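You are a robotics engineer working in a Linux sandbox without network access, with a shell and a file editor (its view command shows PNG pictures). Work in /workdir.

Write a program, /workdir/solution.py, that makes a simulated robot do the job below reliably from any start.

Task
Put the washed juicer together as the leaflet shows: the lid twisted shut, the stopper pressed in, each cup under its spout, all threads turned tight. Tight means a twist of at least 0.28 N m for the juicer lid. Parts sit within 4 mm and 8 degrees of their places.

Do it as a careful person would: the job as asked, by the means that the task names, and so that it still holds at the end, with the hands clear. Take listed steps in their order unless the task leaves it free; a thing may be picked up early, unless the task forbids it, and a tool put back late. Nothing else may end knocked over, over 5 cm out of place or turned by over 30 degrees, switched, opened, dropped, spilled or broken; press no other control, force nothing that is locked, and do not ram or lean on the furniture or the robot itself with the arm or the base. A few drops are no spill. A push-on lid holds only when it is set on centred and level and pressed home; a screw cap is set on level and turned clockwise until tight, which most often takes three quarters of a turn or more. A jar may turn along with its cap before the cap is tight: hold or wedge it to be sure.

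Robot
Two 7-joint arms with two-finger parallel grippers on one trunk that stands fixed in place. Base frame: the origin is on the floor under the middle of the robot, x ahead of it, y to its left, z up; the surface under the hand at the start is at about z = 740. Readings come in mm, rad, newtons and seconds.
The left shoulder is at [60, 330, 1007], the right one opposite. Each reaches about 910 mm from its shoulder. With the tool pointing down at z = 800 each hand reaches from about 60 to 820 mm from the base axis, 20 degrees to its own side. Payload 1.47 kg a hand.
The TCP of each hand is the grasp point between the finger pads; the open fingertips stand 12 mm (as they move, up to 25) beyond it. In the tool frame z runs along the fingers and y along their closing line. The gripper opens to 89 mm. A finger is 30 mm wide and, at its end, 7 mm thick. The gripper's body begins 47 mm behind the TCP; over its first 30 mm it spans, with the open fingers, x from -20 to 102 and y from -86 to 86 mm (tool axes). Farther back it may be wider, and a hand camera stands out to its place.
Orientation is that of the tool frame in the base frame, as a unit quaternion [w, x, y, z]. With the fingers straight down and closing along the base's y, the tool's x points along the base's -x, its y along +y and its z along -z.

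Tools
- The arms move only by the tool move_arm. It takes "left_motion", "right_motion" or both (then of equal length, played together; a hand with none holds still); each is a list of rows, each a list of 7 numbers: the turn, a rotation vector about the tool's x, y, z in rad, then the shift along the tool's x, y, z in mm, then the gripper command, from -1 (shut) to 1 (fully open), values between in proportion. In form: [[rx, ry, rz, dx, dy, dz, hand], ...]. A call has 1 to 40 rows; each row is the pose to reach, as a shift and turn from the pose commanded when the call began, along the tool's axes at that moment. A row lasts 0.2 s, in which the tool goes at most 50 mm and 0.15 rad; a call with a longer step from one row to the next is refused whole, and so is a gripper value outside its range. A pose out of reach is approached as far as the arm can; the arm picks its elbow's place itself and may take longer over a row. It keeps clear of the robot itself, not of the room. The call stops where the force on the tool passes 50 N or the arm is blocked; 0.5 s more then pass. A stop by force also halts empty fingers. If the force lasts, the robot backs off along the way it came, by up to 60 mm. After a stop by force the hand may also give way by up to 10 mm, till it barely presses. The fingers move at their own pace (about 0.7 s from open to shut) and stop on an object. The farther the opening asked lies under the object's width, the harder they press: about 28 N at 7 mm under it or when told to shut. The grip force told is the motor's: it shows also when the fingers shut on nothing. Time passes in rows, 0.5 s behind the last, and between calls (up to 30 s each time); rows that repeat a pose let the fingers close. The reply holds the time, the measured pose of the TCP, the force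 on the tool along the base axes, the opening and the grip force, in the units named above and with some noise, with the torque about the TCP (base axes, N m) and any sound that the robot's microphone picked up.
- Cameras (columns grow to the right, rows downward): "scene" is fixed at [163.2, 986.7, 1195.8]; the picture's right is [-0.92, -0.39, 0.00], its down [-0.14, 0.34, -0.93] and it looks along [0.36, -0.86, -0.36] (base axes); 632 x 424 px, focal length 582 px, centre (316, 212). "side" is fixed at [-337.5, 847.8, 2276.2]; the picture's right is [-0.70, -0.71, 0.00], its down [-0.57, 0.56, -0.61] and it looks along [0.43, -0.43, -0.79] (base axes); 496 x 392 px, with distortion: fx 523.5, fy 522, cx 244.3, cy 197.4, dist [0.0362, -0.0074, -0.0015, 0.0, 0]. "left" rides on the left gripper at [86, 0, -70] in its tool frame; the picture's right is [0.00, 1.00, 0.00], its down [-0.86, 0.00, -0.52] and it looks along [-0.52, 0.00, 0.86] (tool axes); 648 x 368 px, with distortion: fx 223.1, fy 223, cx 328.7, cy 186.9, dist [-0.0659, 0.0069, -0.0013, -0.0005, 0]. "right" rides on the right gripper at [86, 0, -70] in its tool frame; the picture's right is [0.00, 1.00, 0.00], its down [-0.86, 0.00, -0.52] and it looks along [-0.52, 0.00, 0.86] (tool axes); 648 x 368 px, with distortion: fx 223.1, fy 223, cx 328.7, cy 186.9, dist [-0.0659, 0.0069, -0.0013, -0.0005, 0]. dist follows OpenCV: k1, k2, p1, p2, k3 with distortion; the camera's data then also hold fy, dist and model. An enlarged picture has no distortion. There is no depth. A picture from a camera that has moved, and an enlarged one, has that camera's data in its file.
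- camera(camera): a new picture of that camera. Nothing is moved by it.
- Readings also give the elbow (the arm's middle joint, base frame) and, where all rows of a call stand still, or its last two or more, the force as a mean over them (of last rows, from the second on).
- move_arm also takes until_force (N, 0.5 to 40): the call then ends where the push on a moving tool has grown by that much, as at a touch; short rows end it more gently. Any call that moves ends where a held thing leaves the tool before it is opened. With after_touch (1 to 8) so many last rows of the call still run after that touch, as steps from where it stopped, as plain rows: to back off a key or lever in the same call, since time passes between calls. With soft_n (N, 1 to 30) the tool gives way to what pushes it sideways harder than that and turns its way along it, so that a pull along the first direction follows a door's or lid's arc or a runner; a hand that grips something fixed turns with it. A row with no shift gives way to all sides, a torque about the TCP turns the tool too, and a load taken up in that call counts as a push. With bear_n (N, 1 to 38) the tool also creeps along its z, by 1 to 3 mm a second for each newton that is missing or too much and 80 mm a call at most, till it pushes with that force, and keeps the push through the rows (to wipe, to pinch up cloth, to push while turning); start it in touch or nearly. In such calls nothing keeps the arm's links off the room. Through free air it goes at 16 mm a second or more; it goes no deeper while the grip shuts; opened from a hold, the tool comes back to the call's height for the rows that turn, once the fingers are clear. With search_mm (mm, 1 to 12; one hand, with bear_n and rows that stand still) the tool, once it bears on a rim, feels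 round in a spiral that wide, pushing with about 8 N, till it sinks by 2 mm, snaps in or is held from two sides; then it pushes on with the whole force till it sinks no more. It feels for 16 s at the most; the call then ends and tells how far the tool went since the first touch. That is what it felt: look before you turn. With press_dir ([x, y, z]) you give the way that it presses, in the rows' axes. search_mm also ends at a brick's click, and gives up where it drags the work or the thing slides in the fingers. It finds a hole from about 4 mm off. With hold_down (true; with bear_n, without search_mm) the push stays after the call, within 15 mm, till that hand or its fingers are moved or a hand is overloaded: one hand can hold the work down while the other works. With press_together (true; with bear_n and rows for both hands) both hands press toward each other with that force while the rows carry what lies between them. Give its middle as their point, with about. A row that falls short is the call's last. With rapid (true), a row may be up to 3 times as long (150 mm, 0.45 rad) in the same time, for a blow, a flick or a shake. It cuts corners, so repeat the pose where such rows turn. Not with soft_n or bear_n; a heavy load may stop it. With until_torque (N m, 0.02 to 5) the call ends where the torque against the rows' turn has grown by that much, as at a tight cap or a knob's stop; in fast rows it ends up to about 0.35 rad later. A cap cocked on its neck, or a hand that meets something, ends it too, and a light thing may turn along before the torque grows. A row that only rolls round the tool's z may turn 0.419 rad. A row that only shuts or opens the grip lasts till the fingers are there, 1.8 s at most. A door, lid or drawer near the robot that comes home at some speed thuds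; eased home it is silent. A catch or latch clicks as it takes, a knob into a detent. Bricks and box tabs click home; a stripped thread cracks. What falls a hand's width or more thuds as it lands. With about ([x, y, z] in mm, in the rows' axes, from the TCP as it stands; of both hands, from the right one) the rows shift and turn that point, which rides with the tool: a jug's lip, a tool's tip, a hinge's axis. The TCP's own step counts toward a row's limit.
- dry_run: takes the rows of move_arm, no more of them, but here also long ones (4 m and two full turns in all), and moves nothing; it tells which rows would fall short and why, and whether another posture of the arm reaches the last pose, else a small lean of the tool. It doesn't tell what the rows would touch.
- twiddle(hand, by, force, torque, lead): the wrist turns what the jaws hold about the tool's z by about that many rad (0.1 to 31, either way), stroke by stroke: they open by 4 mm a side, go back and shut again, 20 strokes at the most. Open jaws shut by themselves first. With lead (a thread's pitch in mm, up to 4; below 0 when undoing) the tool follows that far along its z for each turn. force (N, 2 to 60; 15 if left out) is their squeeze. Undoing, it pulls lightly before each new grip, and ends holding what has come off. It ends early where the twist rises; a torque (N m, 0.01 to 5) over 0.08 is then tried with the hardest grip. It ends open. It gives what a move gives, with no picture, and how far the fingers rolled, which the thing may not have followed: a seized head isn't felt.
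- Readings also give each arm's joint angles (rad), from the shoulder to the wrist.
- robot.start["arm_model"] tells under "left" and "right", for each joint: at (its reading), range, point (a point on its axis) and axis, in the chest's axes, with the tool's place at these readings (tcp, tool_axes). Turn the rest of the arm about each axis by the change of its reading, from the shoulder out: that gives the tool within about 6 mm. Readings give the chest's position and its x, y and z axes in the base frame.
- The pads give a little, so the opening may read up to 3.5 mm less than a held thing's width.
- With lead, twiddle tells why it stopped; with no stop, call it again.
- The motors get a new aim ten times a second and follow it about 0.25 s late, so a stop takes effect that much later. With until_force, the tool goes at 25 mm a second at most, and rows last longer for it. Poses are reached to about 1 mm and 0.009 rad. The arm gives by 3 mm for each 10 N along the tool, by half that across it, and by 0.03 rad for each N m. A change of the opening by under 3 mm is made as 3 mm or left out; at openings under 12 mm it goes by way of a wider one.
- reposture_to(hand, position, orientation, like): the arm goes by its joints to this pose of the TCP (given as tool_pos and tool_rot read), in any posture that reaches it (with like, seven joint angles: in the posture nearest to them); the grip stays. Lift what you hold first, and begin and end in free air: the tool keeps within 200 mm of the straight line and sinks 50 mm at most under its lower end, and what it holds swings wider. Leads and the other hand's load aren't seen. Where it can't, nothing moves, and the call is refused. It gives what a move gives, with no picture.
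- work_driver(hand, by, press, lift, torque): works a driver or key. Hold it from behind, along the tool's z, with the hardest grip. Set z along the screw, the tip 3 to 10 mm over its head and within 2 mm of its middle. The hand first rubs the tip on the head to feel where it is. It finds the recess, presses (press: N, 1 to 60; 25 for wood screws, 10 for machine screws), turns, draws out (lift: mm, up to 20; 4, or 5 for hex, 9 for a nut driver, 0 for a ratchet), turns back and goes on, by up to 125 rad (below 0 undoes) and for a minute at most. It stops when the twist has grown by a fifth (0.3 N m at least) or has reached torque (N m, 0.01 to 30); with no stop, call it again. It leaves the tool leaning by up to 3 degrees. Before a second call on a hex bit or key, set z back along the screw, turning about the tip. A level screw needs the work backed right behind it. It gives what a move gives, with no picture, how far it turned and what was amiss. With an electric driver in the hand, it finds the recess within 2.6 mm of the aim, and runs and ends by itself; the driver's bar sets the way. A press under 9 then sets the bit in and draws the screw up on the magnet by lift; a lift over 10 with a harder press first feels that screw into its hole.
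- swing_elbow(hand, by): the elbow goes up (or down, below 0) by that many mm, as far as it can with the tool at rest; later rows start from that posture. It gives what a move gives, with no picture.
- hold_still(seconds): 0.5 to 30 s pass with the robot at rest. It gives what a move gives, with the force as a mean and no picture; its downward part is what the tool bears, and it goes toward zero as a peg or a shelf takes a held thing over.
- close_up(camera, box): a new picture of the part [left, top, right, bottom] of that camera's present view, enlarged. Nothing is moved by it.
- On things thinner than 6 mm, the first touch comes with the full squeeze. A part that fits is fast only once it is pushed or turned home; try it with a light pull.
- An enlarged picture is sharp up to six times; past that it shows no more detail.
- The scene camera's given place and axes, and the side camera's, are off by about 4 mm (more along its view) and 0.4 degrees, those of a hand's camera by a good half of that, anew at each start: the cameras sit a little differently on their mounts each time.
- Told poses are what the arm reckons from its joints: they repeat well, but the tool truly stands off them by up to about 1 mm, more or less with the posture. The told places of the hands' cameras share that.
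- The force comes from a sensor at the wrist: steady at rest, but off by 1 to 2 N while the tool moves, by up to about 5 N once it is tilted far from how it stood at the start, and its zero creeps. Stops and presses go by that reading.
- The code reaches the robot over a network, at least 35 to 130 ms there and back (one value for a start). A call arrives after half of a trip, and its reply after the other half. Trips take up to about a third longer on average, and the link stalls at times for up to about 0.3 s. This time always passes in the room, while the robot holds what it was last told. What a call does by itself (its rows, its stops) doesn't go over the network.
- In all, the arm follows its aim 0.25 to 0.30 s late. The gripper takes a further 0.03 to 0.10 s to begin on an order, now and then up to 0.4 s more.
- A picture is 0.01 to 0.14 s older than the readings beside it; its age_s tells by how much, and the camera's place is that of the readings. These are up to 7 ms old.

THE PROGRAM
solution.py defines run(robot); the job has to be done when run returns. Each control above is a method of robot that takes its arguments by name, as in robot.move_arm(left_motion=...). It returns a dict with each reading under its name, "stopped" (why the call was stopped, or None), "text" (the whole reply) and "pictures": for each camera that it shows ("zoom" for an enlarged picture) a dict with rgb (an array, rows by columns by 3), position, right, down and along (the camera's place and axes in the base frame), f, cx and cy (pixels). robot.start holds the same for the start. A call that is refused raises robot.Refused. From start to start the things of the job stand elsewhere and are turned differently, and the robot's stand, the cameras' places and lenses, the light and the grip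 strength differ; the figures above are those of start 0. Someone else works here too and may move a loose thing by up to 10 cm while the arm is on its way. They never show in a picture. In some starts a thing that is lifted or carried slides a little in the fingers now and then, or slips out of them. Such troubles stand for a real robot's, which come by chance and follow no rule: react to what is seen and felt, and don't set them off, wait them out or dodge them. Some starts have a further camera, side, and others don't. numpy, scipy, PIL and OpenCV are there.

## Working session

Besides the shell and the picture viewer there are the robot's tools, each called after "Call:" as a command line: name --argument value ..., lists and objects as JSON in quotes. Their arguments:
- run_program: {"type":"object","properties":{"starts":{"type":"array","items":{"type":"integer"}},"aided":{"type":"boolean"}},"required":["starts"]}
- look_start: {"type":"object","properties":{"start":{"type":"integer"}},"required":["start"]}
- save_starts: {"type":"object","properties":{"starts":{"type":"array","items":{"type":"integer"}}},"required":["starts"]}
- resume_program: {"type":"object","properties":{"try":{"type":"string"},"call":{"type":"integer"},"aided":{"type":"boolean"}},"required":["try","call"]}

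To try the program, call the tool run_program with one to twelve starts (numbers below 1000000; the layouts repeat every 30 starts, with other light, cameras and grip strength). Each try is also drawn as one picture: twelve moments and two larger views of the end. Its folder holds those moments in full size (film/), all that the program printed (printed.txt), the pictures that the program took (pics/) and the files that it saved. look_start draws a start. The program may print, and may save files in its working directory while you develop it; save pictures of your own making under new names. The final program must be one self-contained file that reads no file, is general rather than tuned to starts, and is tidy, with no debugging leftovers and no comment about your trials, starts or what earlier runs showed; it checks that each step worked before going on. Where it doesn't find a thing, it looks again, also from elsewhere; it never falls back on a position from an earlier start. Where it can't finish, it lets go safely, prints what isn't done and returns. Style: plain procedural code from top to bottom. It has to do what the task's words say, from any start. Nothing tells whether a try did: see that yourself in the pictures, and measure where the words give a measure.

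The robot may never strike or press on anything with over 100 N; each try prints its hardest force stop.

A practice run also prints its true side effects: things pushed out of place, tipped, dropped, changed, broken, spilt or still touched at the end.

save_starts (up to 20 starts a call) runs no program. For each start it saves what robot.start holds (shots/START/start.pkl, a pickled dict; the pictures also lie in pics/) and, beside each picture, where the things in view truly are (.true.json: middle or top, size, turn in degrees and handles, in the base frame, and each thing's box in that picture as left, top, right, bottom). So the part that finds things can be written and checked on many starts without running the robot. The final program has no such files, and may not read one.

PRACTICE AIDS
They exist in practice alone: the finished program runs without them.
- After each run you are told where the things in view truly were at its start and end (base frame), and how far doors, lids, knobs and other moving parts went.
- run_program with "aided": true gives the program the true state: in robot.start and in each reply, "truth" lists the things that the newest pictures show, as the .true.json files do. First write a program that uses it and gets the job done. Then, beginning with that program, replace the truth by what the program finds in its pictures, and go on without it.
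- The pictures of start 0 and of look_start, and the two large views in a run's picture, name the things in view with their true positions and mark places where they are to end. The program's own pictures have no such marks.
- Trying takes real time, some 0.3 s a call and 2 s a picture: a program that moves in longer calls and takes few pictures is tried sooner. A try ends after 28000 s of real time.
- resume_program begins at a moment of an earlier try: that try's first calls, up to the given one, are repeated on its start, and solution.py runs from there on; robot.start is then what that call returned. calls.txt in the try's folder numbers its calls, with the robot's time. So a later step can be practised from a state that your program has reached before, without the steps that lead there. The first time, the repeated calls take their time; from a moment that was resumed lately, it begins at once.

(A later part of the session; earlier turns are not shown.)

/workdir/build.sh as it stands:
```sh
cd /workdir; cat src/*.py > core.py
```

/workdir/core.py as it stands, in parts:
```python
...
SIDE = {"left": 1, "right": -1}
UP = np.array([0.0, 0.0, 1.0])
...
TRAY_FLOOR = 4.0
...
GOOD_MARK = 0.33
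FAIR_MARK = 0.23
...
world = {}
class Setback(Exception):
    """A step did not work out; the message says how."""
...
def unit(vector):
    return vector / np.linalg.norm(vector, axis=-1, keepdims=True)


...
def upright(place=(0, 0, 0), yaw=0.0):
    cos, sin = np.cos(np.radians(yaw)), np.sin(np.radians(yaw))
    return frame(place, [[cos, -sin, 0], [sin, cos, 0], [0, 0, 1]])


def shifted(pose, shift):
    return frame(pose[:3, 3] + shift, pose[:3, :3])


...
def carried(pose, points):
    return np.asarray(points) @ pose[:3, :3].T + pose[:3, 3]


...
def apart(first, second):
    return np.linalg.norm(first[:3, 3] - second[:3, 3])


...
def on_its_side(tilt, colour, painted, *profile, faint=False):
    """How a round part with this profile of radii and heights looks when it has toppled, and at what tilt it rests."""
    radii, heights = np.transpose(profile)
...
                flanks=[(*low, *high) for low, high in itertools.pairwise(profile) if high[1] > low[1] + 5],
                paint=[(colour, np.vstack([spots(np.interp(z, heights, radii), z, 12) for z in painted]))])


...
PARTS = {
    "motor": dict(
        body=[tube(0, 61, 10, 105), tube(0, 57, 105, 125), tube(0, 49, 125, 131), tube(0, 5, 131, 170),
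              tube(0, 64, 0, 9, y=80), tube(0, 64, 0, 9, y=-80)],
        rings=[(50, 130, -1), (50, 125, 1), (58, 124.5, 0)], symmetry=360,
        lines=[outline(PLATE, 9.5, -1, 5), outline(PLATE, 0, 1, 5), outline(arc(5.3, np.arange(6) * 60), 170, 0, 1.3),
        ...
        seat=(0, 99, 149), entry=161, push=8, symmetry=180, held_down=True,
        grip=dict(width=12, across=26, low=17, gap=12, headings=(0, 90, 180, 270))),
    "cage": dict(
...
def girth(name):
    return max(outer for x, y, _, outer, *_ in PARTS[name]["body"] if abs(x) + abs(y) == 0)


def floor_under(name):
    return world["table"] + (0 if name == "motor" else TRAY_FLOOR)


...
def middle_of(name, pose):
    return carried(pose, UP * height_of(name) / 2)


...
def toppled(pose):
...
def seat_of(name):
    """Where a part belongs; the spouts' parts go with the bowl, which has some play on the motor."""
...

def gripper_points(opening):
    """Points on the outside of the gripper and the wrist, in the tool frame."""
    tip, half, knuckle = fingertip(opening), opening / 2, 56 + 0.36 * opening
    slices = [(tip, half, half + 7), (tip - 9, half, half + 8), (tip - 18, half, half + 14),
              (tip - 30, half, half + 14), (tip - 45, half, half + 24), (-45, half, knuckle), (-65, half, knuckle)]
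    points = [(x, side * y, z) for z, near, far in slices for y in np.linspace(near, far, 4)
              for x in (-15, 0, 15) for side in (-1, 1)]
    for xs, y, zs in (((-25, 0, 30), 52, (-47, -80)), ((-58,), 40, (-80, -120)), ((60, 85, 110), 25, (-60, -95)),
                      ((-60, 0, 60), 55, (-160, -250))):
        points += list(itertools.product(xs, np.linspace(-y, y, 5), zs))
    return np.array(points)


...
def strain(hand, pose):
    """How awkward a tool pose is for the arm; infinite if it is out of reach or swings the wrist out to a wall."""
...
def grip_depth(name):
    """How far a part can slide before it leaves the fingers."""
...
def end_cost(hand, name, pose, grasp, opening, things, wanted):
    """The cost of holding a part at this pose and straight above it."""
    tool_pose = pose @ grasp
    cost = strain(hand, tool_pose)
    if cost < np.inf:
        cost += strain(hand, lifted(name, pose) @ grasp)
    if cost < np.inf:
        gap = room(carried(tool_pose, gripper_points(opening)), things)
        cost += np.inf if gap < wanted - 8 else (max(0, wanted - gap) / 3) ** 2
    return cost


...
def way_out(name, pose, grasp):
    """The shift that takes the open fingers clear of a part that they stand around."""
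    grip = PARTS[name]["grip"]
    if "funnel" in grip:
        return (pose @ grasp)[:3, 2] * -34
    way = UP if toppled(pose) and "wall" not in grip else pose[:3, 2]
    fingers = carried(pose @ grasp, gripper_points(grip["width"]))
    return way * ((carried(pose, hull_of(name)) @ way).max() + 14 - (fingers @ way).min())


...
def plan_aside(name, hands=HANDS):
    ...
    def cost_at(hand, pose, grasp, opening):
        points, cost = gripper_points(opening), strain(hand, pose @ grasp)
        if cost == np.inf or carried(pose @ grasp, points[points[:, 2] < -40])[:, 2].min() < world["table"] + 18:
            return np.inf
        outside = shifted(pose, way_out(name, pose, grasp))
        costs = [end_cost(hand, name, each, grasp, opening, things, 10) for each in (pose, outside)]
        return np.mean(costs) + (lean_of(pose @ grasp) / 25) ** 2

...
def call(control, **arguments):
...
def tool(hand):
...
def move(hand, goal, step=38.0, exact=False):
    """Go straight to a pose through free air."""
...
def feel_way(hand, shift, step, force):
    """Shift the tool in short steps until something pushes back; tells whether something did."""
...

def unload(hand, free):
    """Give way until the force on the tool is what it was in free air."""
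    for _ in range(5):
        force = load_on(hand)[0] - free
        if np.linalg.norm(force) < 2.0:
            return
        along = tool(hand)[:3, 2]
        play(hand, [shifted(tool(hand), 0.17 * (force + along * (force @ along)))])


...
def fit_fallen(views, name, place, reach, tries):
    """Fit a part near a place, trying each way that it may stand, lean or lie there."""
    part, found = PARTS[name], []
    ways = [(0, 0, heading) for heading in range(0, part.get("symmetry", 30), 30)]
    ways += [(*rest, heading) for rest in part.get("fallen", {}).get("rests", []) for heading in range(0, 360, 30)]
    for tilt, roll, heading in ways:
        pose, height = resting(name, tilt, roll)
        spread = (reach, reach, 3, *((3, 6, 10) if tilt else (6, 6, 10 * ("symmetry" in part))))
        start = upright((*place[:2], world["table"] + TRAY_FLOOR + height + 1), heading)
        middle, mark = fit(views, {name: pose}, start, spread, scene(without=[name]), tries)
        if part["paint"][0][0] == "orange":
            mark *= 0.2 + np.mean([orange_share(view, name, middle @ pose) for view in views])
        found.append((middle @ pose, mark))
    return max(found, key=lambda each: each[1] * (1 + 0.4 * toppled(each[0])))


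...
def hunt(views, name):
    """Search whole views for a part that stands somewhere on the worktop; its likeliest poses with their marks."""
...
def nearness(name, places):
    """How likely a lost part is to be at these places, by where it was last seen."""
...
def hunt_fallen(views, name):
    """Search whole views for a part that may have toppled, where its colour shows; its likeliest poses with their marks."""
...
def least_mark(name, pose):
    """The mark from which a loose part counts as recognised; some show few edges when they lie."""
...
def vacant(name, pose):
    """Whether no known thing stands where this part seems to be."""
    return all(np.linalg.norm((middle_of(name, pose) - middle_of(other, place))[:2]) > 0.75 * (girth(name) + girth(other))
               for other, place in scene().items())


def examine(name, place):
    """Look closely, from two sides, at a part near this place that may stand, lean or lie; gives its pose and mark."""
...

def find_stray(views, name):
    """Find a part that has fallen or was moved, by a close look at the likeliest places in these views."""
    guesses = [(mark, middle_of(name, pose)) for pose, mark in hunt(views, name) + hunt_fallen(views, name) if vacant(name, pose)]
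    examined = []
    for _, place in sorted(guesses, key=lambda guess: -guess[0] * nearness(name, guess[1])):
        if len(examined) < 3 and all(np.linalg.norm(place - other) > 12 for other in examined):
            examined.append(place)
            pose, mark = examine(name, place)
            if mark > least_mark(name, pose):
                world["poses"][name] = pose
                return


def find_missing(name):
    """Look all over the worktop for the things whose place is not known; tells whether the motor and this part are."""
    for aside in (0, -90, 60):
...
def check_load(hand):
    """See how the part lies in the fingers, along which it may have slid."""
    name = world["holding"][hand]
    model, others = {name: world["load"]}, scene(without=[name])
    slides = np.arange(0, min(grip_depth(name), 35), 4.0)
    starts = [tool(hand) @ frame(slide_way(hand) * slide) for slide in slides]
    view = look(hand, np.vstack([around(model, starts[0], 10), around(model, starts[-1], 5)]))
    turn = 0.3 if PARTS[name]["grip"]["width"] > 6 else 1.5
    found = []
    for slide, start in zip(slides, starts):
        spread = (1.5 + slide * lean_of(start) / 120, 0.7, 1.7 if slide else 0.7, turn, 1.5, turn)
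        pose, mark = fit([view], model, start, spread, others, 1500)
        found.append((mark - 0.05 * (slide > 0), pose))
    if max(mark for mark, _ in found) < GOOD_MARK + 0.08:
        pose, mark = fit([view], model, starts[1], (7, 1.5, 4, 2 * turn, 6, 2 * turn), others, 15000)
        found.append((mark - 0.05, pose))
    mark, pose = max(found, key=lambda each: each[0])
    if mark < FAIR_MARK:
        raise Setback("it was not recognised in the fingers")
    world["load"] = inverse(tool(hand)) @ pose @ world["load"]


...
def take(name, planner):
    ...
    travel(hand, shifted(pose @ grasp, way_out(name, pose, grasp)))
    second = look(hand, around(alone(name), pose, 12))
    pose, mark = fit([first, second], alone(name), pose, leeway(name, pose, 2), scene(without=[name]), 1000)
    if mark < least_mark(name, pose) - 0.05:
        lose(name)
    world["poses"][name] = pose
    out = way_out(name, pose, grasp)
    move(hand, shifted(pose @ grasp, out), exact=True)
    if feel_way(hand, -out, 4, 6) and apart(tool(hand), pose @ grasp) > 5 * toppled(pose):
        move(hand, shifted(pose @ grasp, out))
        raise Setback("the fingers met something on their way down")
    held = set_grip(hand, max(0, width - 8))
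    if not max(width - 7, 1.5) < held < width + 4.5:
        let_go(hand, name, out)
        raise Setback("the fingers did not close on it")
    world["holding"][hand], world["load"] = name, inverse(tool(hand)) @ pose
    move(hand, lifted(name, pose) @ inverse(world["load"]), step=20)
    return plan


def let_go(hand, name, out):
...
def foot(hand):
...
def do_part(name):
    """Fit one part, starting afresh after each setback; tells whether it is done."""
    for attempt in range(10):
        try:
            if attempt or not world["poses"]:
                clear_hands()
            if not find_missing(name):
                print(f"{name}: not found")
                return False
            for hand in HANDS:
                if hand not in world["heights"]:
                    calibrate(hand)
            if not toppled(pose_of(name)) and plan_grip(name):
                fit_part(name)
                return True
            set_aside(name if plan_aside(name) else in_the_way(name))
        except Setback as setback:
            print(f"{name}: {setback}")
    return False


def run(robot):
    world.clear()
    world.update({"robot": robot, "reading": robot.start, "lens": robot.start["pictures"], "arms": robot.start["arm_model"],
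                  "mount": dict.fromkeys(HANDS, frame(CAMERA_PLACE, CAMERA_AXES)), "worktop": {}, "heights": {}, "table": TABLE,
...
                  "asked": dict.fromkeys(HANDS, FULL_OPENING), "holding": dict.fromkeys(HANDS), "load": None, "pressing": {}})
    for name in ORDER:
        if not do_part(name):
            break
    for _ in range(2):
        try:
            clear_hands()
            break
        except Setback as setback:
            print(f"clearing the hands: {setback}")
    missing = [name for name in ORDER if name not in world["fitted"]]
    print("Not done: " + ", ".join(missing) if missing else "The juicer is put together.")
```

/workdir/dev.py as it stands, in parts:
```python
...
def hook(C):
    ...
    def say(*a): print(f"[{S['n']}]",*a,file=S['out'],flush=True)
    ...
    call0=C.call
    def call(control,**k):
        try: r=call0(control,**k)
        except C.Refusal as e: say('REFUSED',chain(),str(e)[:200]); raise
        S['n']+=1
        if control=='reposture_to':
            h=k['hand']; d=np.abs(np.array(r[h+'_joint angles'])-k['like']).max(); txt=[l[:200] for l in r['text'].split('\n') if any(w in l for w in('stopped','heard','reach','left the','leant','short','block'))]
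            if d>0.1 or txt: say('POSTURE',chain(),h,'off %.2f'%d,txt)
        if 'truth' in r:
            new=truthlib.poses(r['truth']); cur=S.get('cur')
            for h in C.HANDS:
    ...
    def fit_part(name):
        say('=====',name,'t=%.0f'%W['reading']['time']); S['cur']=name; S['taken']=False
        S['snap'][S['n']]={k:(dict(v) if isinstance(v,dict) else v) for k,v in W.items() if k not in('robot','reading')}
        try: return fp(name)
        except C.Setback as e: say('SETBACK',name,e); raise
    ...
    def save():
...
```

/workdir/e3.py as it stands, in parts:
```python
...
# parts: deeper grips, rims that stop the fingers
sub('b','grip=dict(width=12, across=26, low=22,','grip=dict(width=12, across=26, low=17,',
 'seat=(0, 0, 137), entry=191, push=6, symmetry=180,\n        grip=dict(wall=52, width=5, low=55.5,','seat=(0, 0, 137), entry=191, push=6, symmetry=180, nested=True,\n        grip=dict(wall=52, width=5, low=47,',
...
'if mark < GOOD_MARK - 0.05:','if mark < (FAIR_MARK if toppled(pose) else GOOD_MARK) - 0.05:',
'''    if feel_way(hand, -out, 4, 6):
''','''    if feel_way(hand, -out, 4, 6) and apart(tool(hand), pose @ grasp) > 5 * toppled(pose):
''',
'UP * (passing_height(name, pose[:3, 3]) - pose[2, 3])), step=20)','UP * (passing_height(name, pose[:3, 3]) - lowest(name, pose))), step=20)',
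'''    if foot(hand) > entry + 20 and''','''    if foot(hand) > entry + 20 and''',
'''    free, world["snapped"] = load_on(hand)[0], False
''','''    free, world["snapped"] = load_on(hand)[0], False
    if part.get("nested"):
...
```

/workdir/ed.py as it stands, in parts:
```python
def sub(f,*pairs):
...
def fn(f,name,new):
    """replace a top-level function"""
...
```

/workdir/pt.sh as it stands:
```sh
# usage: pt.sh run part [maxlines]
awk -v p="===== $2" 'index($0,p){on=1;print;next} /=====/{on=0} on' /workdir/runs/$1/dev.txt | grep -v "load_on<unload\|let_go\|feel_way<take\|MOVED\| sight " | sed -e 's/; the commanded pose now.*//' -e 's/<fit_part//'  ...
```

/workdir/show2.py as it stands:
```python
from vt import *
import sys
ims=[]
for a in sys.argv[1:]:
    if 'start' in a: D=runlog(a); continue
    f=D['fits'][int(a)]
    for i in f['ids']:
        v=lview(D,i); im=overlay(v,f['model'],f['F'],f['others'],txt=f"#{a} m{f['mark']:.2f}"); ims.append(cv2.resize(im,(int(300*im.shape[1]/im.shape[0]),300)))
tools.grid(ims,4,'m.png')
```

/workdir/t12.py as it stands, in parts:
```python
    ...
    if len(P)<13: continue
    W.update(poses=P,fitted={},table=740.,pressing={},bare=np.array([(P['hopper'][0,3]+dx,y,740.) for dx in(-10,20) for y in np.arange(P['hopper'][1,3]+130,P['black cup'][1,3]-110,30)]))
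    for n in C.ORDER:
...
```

```bash
cd /workdir && cl(){ sed -e 's/; the commanded pose now.*//' -e 's/<fit_part//' -e 's/  */ /g' -e "s/'//g" | cut -c1-190; }
awk -F'[][]' '$2>=198 && $2<=213' runs/029_start17/dev.txt | cl; echo; awk -F'[][]' '$2>=728 && $2<=799' runs/029_start17/dev.txt | grep -v check_load | cl | head -32; echo; grep -h "feel_way<take" runs/029_start14/dev.txt | cl | sed -n '7p;18p'; grep -h "feel_way<take" runs/029_start17/dev.txt | cl | sed -n '6,7p'; echo; awk '/DROP pusher/{on=1} on' runs/029_start0/dev.txt | grep -v "check_load\|find_stack\|load_on" | cl | head -24; grep -c "heard: snap" runs/02[06]_start*/dev.txt | cut -d: -f2 | tr '\n' ' '
```

```text
[201] #35 sight white cup mark 0.69 chg [0.2 0.1 0.1 0. 0. 0. ] err [ 0.7 -0.6 -1. ] yaw -3.0 lean 0.0
[201] plan right heading -0 tilt 5 turn 60 cost 2.2
[204] #36 take white cup mark 0.65 chg [ 0.1 -0. 0. 0. 0. 0. ] err [ 0.7 -0.6 -1. ] yaw -3.0 lean 0.0
[208] feel_way<take<take right {until_force: 6} tcp 827.4 F [ 0. -0.2 0.3] Tz 0.01 op 71.6 
[213] POSTURE reposture<follow_by_joints<travel right off 0.01 [heard: thud, stopped (right hand): the held thing left the tool; the commanded pose is now the measured one]
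[213] SLID white cup tool frame [ 31.7 -114.7 155.8 90. ] base [ -67.3 102.3 -153.1] z 769.0 reposture<follow_by_joints<travel
[213] TILTED {name: white juice cup, centre: [540.0, -44.0, 769.0], size: [58.0, 58.0, 100.0], yaw: 176.0, tilt: 90, foot_top_z: [732.0, 806.0]}
[213] SETBACK white cup the white cup slipped out of the fingers

[730] feel_way<take<take left {until_force: 6} tcp 790.8 F [-0.3 0.3 0.2] Tz 0.02 op 38.1 
[746] feel_way<hold_bowl right {until_force: 3} tcp 957.8 F [-0.1 0.1 0.9] Tz -0.02 op 0.0 stopped in row 12 (right hand): touch
[747] bear<hold_bowl right {bear_n: 16, hold_down: True} tcp 957.3 F [-3.2 -2.2 14.9] Tz 0.01 op 0.0 
[750] #105 find_stack motor mark 0.53 chg [-1.1 -0.2 0. 0. 0. 0.4] err [-0.5 -0.1 -0.2] yaw -0.3 lean 0.0
[751] #106 find_stack motor mark 0.60 chg [-0. -1.5 0. 0. 0. 0. ] err [-0.1 -1.5 -0.2] yaw -0.3 lean 0.0
[758] load_on<insert left foot 905.4 F [-0.3 0.2 0. ] Tz 0.00
[759] feel_way<insert left {until_force: 3} foot 905.1 F [-0.6 0.1 0.3] Tz 0.01 op 25.2 stopped in row 3 (left hand): touch
[760] bear<insert left {bear_n: 8, search_mm: 4} foot 898.2 F [-0.8 -0.1 0. ] Tz 0.09 op 25.2 the left tool went since the first touch: [-1.5, -3.0, -6.6] / stopped in row 2 (left hand): it 
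[761] load_on<unload<insert left foot 899.0 F [-0.5 -0.6 -0.9] Tz 0.08
[766] #117 find_stack motor mark 0.47 chg [0.5 2.3 0. 0. 0. 0. ] err [-0.2 -0.1 -0.2] yaw -0.3 lean 0.0
[767] #118 find_stack motor mark 0.49 chg [-1.6 -0.5 0. 0. 0. 0. ] err [-1.6 -1.1 -0.2] yaw -0.3 lean 0.0
[771] TILTED {name: orange pulp gate, centre: [627.0, 162.0, 921.0], size: [12.0, 26.0, 36.0], yaw: -75.0, tilt: 13, foot_top_z: [902.0, 940.0]}
[773] load_on<insert left foot 905.6 F [-0.4 0.2 0.1] Tz 0.00
[774] feel_way<insert left {until_force: 3} foot 905.2 F [-0.4 0.1 0.2] Tz 0.02 op 25.2 stopped in row 3 (left hand): touch
[775] TILTED {name: orange pulp gate, centre: [620.0, 164.0, 907.0], size: [12.0, 26.0, 36.0], yaw: -74.0, tilt: 16, foot_top_z: [888.0, 926.0]}
[775] bear<insert left {bear_n: 8, search_mm: 4} foot 891.0 F [-0.1 0.7 0.9] Tz 0.00 op 25.2 the left tool went since the first touch: [-6.5, 0.5, -14.1] / stopped in row 2 (left hand): it s
[776] load_on<unload<insert left foot 891.0 F [-0.4 0.4 0.3] Tz -0.01
[777] TILTED {name: orange pulp gate, centre: [621.0, 163.0, 907.0], size: [12.0, 26.0, 36.0], yaw: -72.0, tilt: 19, foot_top_z: [888.0, 926.0]}
[778] feel_way<let_go left {until_force: 10} tcp 969.2 F [-0.4 0.1 0. ] Tz 0.00 op 35.2 
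[787] #124 find_stack motor mark 0.50 chg [ 0.6 -0.9 0. 0. 0. 0.9] err [-0.8 -1.7 -0.2] yaw 0.6 lean 0.0
[788] #125 find_stack motor mark 0.61 chg [-1. 1.1 0. 0. 0. -0. ] err [-2. -1. -0.2] yaw 0.5 lean 0.0
[788] #126 check_seat gate mark 0.24 chg [-0.8 1.3 4. -1. -0.6 -0. ] err [ 4.3 -5.9 3.8] yaw 0.6 lean 1.2
[791] #127 find_stack motor mark 0.51 chg [ 0.8 -0.6 0. 0. 0. -1. ] err [-1.1 -1.3 -0.2] yaw -0.5 lean 0.0
[792] #128 find_stack motor mark 0.48 chg [-0.5 0.7 0. 0. 0. -0. ] err [-1.9 -0.8 -0.2] yaw -0.5 lean 0.0
[792] #129 check_seat gate mark 0.18 chg [-2.9 0.9 1.6 -1.1 -1.4 0.2] err [ 4.1 -6.2 1.4] yaw -0.1 lean 1.8
[798] #130 find_stack motor mark 0.52 chg [ 1.4 -1.1 0. 0. 0. 1.2] err [-0.2 -1.5 -0.2] yaw 0.7 lean 0.0
[799] #131 find_stack motor mark 0.29 chg [-0.9 0.5 0. 0. 0. -0. ] err [-1.4 -1.3 -0.2] yaw 0.7 lean 0.0
[799] #132 check_seat gate mark 0.29 chg [-1.6 2. 1. -2. -1.2 -1.1] err [ 4.6 -5.8 0.8] yaw -0.3 lean 2.3
[799] SETBACK gate the gate is not where it was

[326] feel_way<take<take right {until_force: 6} tcp 780.5 F [ 0.2 0.1 -0.5] Tz 0.01 op 34.0 
[655] feel_way<take<take right {until_force: 6} tcp 779.1 F [-0.1 -0.1 0.3] Tz 0.01 op 48.5 stopped in row 10 (right hand): touch
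[389] feel_way<take<take right {until_force: 6} tcp 769.8 F [-0.2 0. 0.6] Tz -0.02 op 44.0 
[434] feel_way<take<take right {until_force: 6} tcp 780.9 F [-0.1 0.2 0.6] Tz -0.01 op 34.0 

[1609] DROP pusher 35
[1609] SETBACK pusher the pusher was dropped on purpose
[1644] #301 EXAMINE pusher at [490. -77.3 766.1] mark 0.16 tilt 88 (true tilt, 85, err, array([17.6, 11.8, 0. ]))
[1649] POSTURE reposture<follow_by_joints<travel right off 0.12 []
[1650] POSTURE reposture<follow_by_joints<travel right off 0.12 []
[1657] #302 EXAMINE pusher at [458.2 -94.3 764.8] mark 0.36 tilt 83 (true tilt, 85, err, array([ 0.5, 0.3, -0.4]))
[1657] RIGHTING pusher right slant 80 width 26 from 44/3 to 150/3 at [359.5 147.2 756.5] relay cost 28.9
[1657] RIGHTING pusher right slant 80 width 26 from 44/3 to 150/3 at [359.5 147.2 756.5] relay cost 28.9
[1662] #303 sight pusher mark 0.40 chg [-1.1 -0.5 -0. -0.5 1. 0. ] err [ 0.5 0.1 41. ] yaw -8.1 lean 84.0
[1662] RIGHTING pusher right slant 85 width 26 from 45/1 to 150/1 at [359.6 147.1 756.5] relay cost 28.9
[1667] #304 take pusher mark 0.39 chg [-0.1 -0.1 -0.2 -0.2 0.5 0. ] err [ 0.3 0.1 41. ] yaw -8.5 lean 84.5
[1670] feel_way<take<take right {until_force: 6} tcp 781.0 F [0. 0. 0.4] Tz 0.04 op 37.7 
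[1671] TILTED {name: red pusher, centre: [458.0, -93.0, 765.0], size: [44.0, 44.0, 92.0], yaw: -43.0, tilt: 86, foot_top_z: [731.0, 799.0]}
[1675] POSTURE reposture<follow_by_joints<travel right off 0.11 []
[1681] TILTED {name: red pusher, centre: [320.0, 170.0, 799.0], size: [44.0, 44.0, 92.0], yaw: 63.0, tilt: 85, foot_top_z: [765.0, 833.0]}
[1682] feel_way<put_back<set_aside right {until_force: 3} foot 755.1 F [0.3 0. 1. ] Tz 0.03 op 25.2 stopped in row 23 (right hand): touch
[1684] feel_way<let_go<put_back right {until_force: 10} tcp 823.2 F [0. 0. 0.4] Tz 0.04 op 35.3 
[1693] RIGHTING pusher right slant 50 width 26 from 150/34 to 16/50 at [350. 140. 740.] upright cost 8.7
[1693] RIGHTING pusher right slant 50 width 26 from 150/34 to 16/50 at [350. 140. 740.] upright cost 8.7
[1699] #305 sight pusher mark 0.42 chg [-0.7 0. 1.2 -0.1 2.7 -0. ] err [-1.2 0.6 42.3] yaw -11.8 lean 86.7
[1699] RIGHTING pusher right slant 50 width 26 from 150/37 to 16/50 at [350. 140. 740.] upright cost 9.0
[1704] REFUSED reposture<follow_by_joints<travel reposture_to was refused: it found no way there; nothing moved
[1705] follow<follow_by_joints<travel right {} tcp 826.1 F [ 0.2 0. -0.2] Tz 0.02 op 37.9 right hand out of reach, approached as far as the arm can: row 3 (row 3: the arm would meet the othe
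[1706] #306 take pusher mark 0.38 chg [-0.1 0.3 -0.1 0. -1.1 0. ] err [-1.2 0.3 42.4] yaw -9.7 lean 85.6
1 1 1 2 1 1 1 1 1 1 1 1 1 1 
```

```bash
cd /workdir && python show2.py 029_start14 112 171 94 029_start17 75 029_start0 37 149 && python -c "
from PIL import Image; im=Image.open('m.png'); im.resize((im.width*2//3,im.height*2//3)).save('m.png')"
```

```text
(no output)
```

View /workdir/m.png

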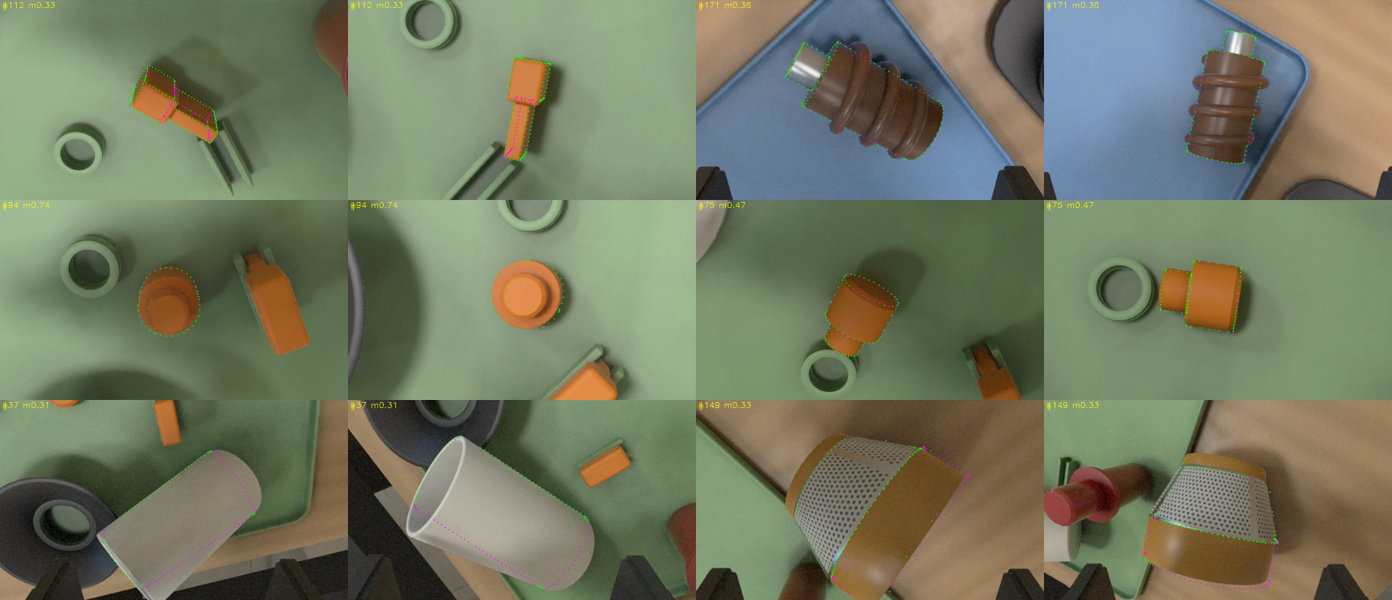

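```bash
cd /workdir && cl(){ sed -e 's/; the commanded pose now.*//' -e 's/<fit_part//' -e 's/  */ /g' -e "s/'//g" | cut -c1-170; }
grep -h SLID runs/0{17,18,19,20,26,28,29}_start*/dev.txt 2>/dev/null | sed -e 's/.*SLID //; s/ tool frame//; s/base.*z / z /; s/  */ /g' | cut -c1-100 | sort; echo;  awk -F'[][]' '$2>=714 && $2<=759' runs/029_start17/dev.txt | grep "plan\|check_load\|take\|sight" | cl; grep -h "feel_way<take<set_aside" runs/029_start14/dev.txt runs/029_start17/dev.txt | cl | sed -n '10,12p;16,18p'
```

```text
auger [ -0.8 -0.6 4.3 -10. ] z 1004.0 follow<travel<insert
auger [ 1.5 0.6 -3.4 1. ] z 947.0 bear<insert<fit_part
auger [ 1.5 1.2 -2.8 0. ] z 947.0 bear<insert<fit_part
auger [ 1.7 -2.4 -2.3 0. ] z 947.0 bear<insert<fit_part
auger [ 2.9 -1.7 -1.6 3. ] z 947.0 bear<insert<fit_part
auger [-0.1 0.4 7.5 1. ] z 1011.0 reposture<follow_by_joints<travel
auger [-0.1 0.9 -2.9 3. ] z 947.0 bear<insert<fit_part
auger [-0.1 1.2 2.9 -2. ] z 1003.0 reposture<follow_by_joints<travel
auger [-0.4 0.8 6.1 4. ] z 1003.0 follow<travel<insert
auger [-0.5 0. 5.2 0. ] z 979.0 follow<travel<insert
auger [-1.4 0.2 3.9 -1. ] z 1003.0 reposture<follow_by_joints<travel
auger [-1.5 -0.2 5.3 -1. ] z 1001.0 reposture<follow_by_joints<travel
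auger [-7.9 1. -1.5 9. ] z 946.0 bear<insert<fit_part
auger [0.6 0.2 4.9 1. ] z 998.0 follow<travel<insert
bowl [-0.7 0.3 5.8 1. ] z 974.0 follow<travel<insert
bowl [-0.9 -0.1 4.8 -1. ] z 950.0 follow<travel<insert
cage [-2.8 -0.3 1. 2. ] z 984.0 check_load<insert<fit_part
cage [-5.4 -2.1 6.7 5. ] z 972.0 follow<travel<insert
cage [-6.2 -2.2 1.6 5. ] z 985.0 follow<travel<insert
gate [0.1 0.3 3.7 0. ] z 971.0 follow<travel<fit_part
hopper [-0.5 0.1 3.3 0. ] z 1074.0 follow<travel<insert
lid [ 0. -0.4 5.9 0. ] z 1040.0 follow<travel<insert
lid [ 0.3 -0.3 6.1 1. ] z 1032.0 reposture<follow_by_joints<travel
lid [ 2.8 -0.9 -0.7 1. ] z 983.0 unload<screw_down<fit_part
lid [-1.1 -0.8 4. 2. ] z 1036.0 reposture<follow_by_joints<travel
lid [-1.6 -0.5 5.7 0. ] z 1029.0 reposture<follow_by_joints<travel
lid [-1.7 -0.2 3.5 2. ] z 1043.0 check_load<insert<fit_part
lid [-1.9 -0.1 -7.7 3. ] z 982.0 bear<screw_down<fit_part
lid [-11.6 4. 154.9 0. ] z 798.0 follow<travel<insert
lid [0.3 0.9 3.7 0. ] z 972.0 follow<travel<insert
lid [0.7 0. 3.4 1. ] z 1034.0 reposture<follow_by_joints<travel
pusher [-1.1 -1. 4. 0. ] z 1091.0 feel_way<insert<fit_part
seal [ 0.1 0.2 -3.1 -1. ] z 961.0 follow<travel<insert
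stopper [-0.2 -0.1 -5.5 1. ] z 905.0 bear<insert<fit_part
stopper [-0.5 1.2 -2.7 0. ] z 905.0 unload<insert<fit_part
stopper [-0.6 -0.6 -2.9 2. ] z 905.0 load_on<unload<insert
stopper [-0.8 0.2 -3.6 1. ] z 905.0 load_on<unload<insert
stopper [-1. 0.5 -3.5 0. ] z 905.0 bear<insert<fit_part
stopper [-1.1 -0.2 -5.9 -1. ] z 914.0 bear<insert<fit_part
stopper [-1.2 -0.1 -3.5 0. ] z 905.0 bear<insert<fit_part
stopper [-1.6 0.3 -3.5 0. ] z 905.0 bear<insert<fit_part
stopper [-2. 0.4 -5.3 -2. ] z 914.0 bear<insert<fit_part
stopper [-2.1 -0.7 -4.9 2. ] z 905.0 bear<insert<fit_part
strainer [ 0.1 3.5 -3.4 -1. ] z 925.0 feel_way<insert<fit_part
strainer [ 3. 5.1 -5.9 4. ] z 920.0 bear<insert<fit_part
strainer [ 7. 48.7 167.8 14. ] z 788.0 follow<travel<insert
strainer [-1. -0.2 3.5 1. ] z 988.0 check_load<insert<fit_part
strainer [-14.2 -2.7 5. 8. ] z 989.0 follow<travel<insert
white cup [ 31.7 -114.7 155.8 90. ] z 769.0 reposture<follow_by_joints<travel
white cup [-0.1 -0.6 5.1 0. ] z 904.0 follow<travel<insert

[714] plan left heading -91 tilt 30 turn 0 cost 16.3
[714] plan left heading -91 tilt 30 turn 0 cost 16.3
[721] #97 sight gate mark 0.76 chg [-0.7 0.6 0.1 0. 0. -0.1] err [-0.3 -0.2 -0.4] yaw 0.4 lean 0.0
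[721] plan left heading -91 tilt 30 turn 0 cost 16.2
[726] #98 take gate mark 0.64 chg [-0. 0. 0.7 0. 0. -0.1] err [-0.3 -0.2 0.3] yaw 0.3 lean 0.0
[730] feel_way<take<take left {until_force: 6} tcp 790.8 F [-0.3 0.3 0.2] Tz 0.02 op 38.1 
[749] #99 check_load gate mark 0.39 chg [-0.1 0.2 -0.1 -0. 0.2 -0. ] err [0.2 0.6 0.2] yaw -0.3 lean 0.0
[749] #100 check_load gate mark 0.37 chg [-1.7 0.1 -1.7 -0. 0.8 -0. ] err [ 0.1 1.6 -3. ] yaw -0.3 lean 0.6
[749] #101 check_load gate mark 0.35 chg [-4.9 0.2 -2.1 -0. 1.7 -0. ] err [-0.4 2.9 -8.1] yaw -0.3 lean 1.5
[749] #102 check_load gate mark 0.13 chg [-4.2 0.3 -0.5 -0. -0.2 -0. ] err [ -0.1 1.5 -13.1] yaw -0.3 lean 0.5
[749] #103 check_load gate mark 0.22 chg [-7.2 0.2 -0.6 -0. -1.8 -0. ] err [ -0.6 3.9 -18.5] yaw -0.3 lean 2.0
[749] #104 check_load gate mark 0.51 chg [ 0.8 -0. -5.8 0. 8.5 0. ] err [ 1.2 -2.2 2.7] yaw -0.3 lean 8.3
[754] #107 check_load gate mark 0.63 chg [ 0. 0.1 -0.3 -0. 1.9 -0. ] err [ 2.4 -3.2 2.6] yaw 0.4 lean 2.1
[754] #108 check_load gate mark 0.56 chg [-1.3 0.3 -1.6 -0. 1.7 -0. ] err [ 1.9 -2.3 -0.7] yaw 0.4 lean 1.9
[754] #109 check_load gate mark 0.42 chg [-3.7 0.1 -1.8 -0. 1.8 -0. ] err [ 1.7 -0.8 -5.3] yaw 0.4 lean 1.9
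[754] #110 check_load gate mark 0.26 chg [-4.5 0.4 -0.8 -0. -0.7 -0. ] err [ 1.3 -0.1 -10.6] yaw 0.4 lean 0.5
[754] #111 check_load gate mark 0.32 chg [-8.9 0.2 -1.6 -0. -0.3 -0. ] err [ 0.5 3.3 -15.3] yaw 0.4 lean 0.1
```

```bash
cd /workdir && cat > e8.py <<'EOF'
from ed import *
sub('b','across=26, low=17,','across=26, low=22,',
 'return dict(rests=[(tilt, 0)], faint=faint, rings=[(*corner, 0) for corner in profile], lines=[],',
 'return dict(rests=[(each, 0) for each in range(tilt, 45, -16)], faint=faint, lines=[],\n                rings=[(*corner, 0) for corner in profile],')
sub('f','''    if max(mark for mark, _ in found) < GOOD_MARK + 0.08:''','''    if max(mark for mark, _ in found) < (GOOD_MARK + 0.08 if "wall" in PARTS[name]["grip"] else FAIR_MARK + 0.04):''',
 '> 0.75 * (girth(name) + girth(other))','> girth(name) / 2 + girth(other)')
fn('f','find_stray','''
def find_stray(views, name):
    """Find a part that has fallen or was moved, by a close look at its seat and the likeliest places in these views."""
    guesses = [(mark, middle_of(name, pose)) for pose, mark in hunt(views, name) + hunt_fallen(views, name) if vacant(name, pose)]
    seat, examined = middle_of(name, seat_of(name)) + UP * 3, []
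    if name in world["last seen"] and nearness(name, seat) > 0.85:
        guesses.append((1.0, seat))
    for _, place in sorted(guesses, key=lambda guess: -guess[0] * nearness(name, guess[1])):
        if len(examined) < 3 and all(np.linalg.norm(place - other) > 12 for other in examined):
            examined.append(place)
            pose, mark = examine(name, place)
            if mark > least_mark(name, pose) and (place is seat or vacant(name, pose)):
                world["poses"][name] = pose
                return
''')
sub('e','''        start = upright((*place[:2], world["table"] + TRAY_FLOOR + height + 1), heading)
''','''        start = upright(place if place[2] > world["table"] + 60 else (*place[:2], floor_under(name) + height + 1), heading)
''')
sub('c','''    way = UP if toppled(pose) and "wall" not in grip else pose[:3, 2]''','''    way = -(pose @ grasp)[:3, 2] if toppled(pose) and "wall" not in grip else pose[:3, 2]''',
'''    """The cost of holding a part at this pose and straight above it."""
    tool_pose = pose @ grasp
    cost = strain(hand, tool_pose)
''','''    """The cost of holding a part at this pose and straight above it."""
    tool_pose = pose @ grasp
    cost = strain(hand, tool_pose) + 30 * any(apart(tool_pose, failed) < 15 and np.allclose(tool_pose[:3, :3], failed[:3, :3], atol=0.25)
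                                              for failed in world["failed grips"])
''','''        points, cost = gripper_points(opening), strain(hand, pose @ grasp)
        if cost == np.inf or carried(pose @ grasp, points[points[:, 2] < -40])[:, 2].min() < world["table"] + 18:
            return np.inf
''','''        if SIDE[hand] * pose[1, 3] < -170 or strain(hand, pose @ grasp) == np.inf:
            return np.inf
        points = gripper_points(opening)
        if carried(pose @ grasp, points[points[:, 2] < -40])[:, 2].min() < world["table"] + 18:
            return np.inf
''','def gripper_points(opening):','@functools.lru_cache\ndef gripper_points(opening):')
sub('g','''    if feel_way(hand, -out, 4, 6) and apart(tool(hand), pose @ grasp) > 5 * toppled(pose):
        move(hand, shifted(pose @ grasp, out))
        raise Setback("the fingers met something on their way down")
''','''    if feel_way(hand, -out, 4, 6):
        if apart(tool(hand), pose @ grasp) > (7 if toppled(pose) else grip_depth(name) - 9):
            world["failed grips"].append(pose @ grasp)
            move(hand, shifted(pose @ grasp, out))
            raise Setback("the fingers met something on their way down")
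        move(hand, shifted(tool(hand), unit(out) * 1.5))
''','''        let_go(hand, name, out)
        raise''','''        world["failed grips"].append(pose @ grasp)
        let_go(hand, name, out)
        raise''','"snapped": False,','"snapped": False, "failed grips": [],',
'''    unload(hand, free)
    return foot(hand) < home + 4.5
''','''    unload(hand, free)
    return world["snapped"] if part.get("snaps") else foot(hand) < home + 4.5
''','for attempt in range(10):','for attempt in range(8):')
EOF
python e8.py; sh build.sh; grep -n "snap" runs/020_start13/dev.txt | cut -c1-200; grep -n "snapped" core.py | cut -c1-150
python - <<'EOF'
s=open('/workdir/dev.py').read()
s=s.replace("    def call(control,**k):\n","    T0=time.time()\n    def call(control,**k):\n        if S['n']>S.get('cap',1500) or time.time()-T0>1800: raise RuntimeError('dev cap')\n")
s=s.replace("say('=====',name,'t=%.0f'%W['reading']['time'])","say('=====',name,'t=%.0f'%W['reading']['time'],'wall %.0f'%(time.time()-T0))")
open('/workdir/dev.py','w').write(s)
EOF
sed -i "s/pressing={}/pressing={},**{'failed grips':[]}/" tplan.py; sed -i "s/W.update(poses=P,/W['failed grips']=[]; W.update(poses=P,/" t12.py
```

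```text
149:[277] bear<insert<fit_part right {'bear_n': 28} foot 888.1 F [-6.2 -3.9 26.7] Tz 0.05 op 21.5 heard: snap
156:[288] set_grip<let_go<fit_part right {} tcp 923.4 F [ 0.3  0.3 -0.4] Tz 0.01 op 31.6 heard: snap
626:        world["snapped"] |= "heard: snap" in reply["text"]
1410:    free, world["snapped"] = load_on(hand)[0], False
1419:    if part["push"] > 10 and not world["snapped"]:
1421:    if part.get("snaps") and not world["snapped"] and foot(hand) < home + 4.5:
1424:    return world["snapped"] if part.get("snaps") else foot(hand) < home + 4.5
1520:    if not seated and ("thread" in PARTS[name] or world["snapped"]):
1593:                  "poses": {}, "bare": np.zeros((0, 3)), "last seen": {}, "fitted": {}, "snapped": False, "failed grips": [],
```

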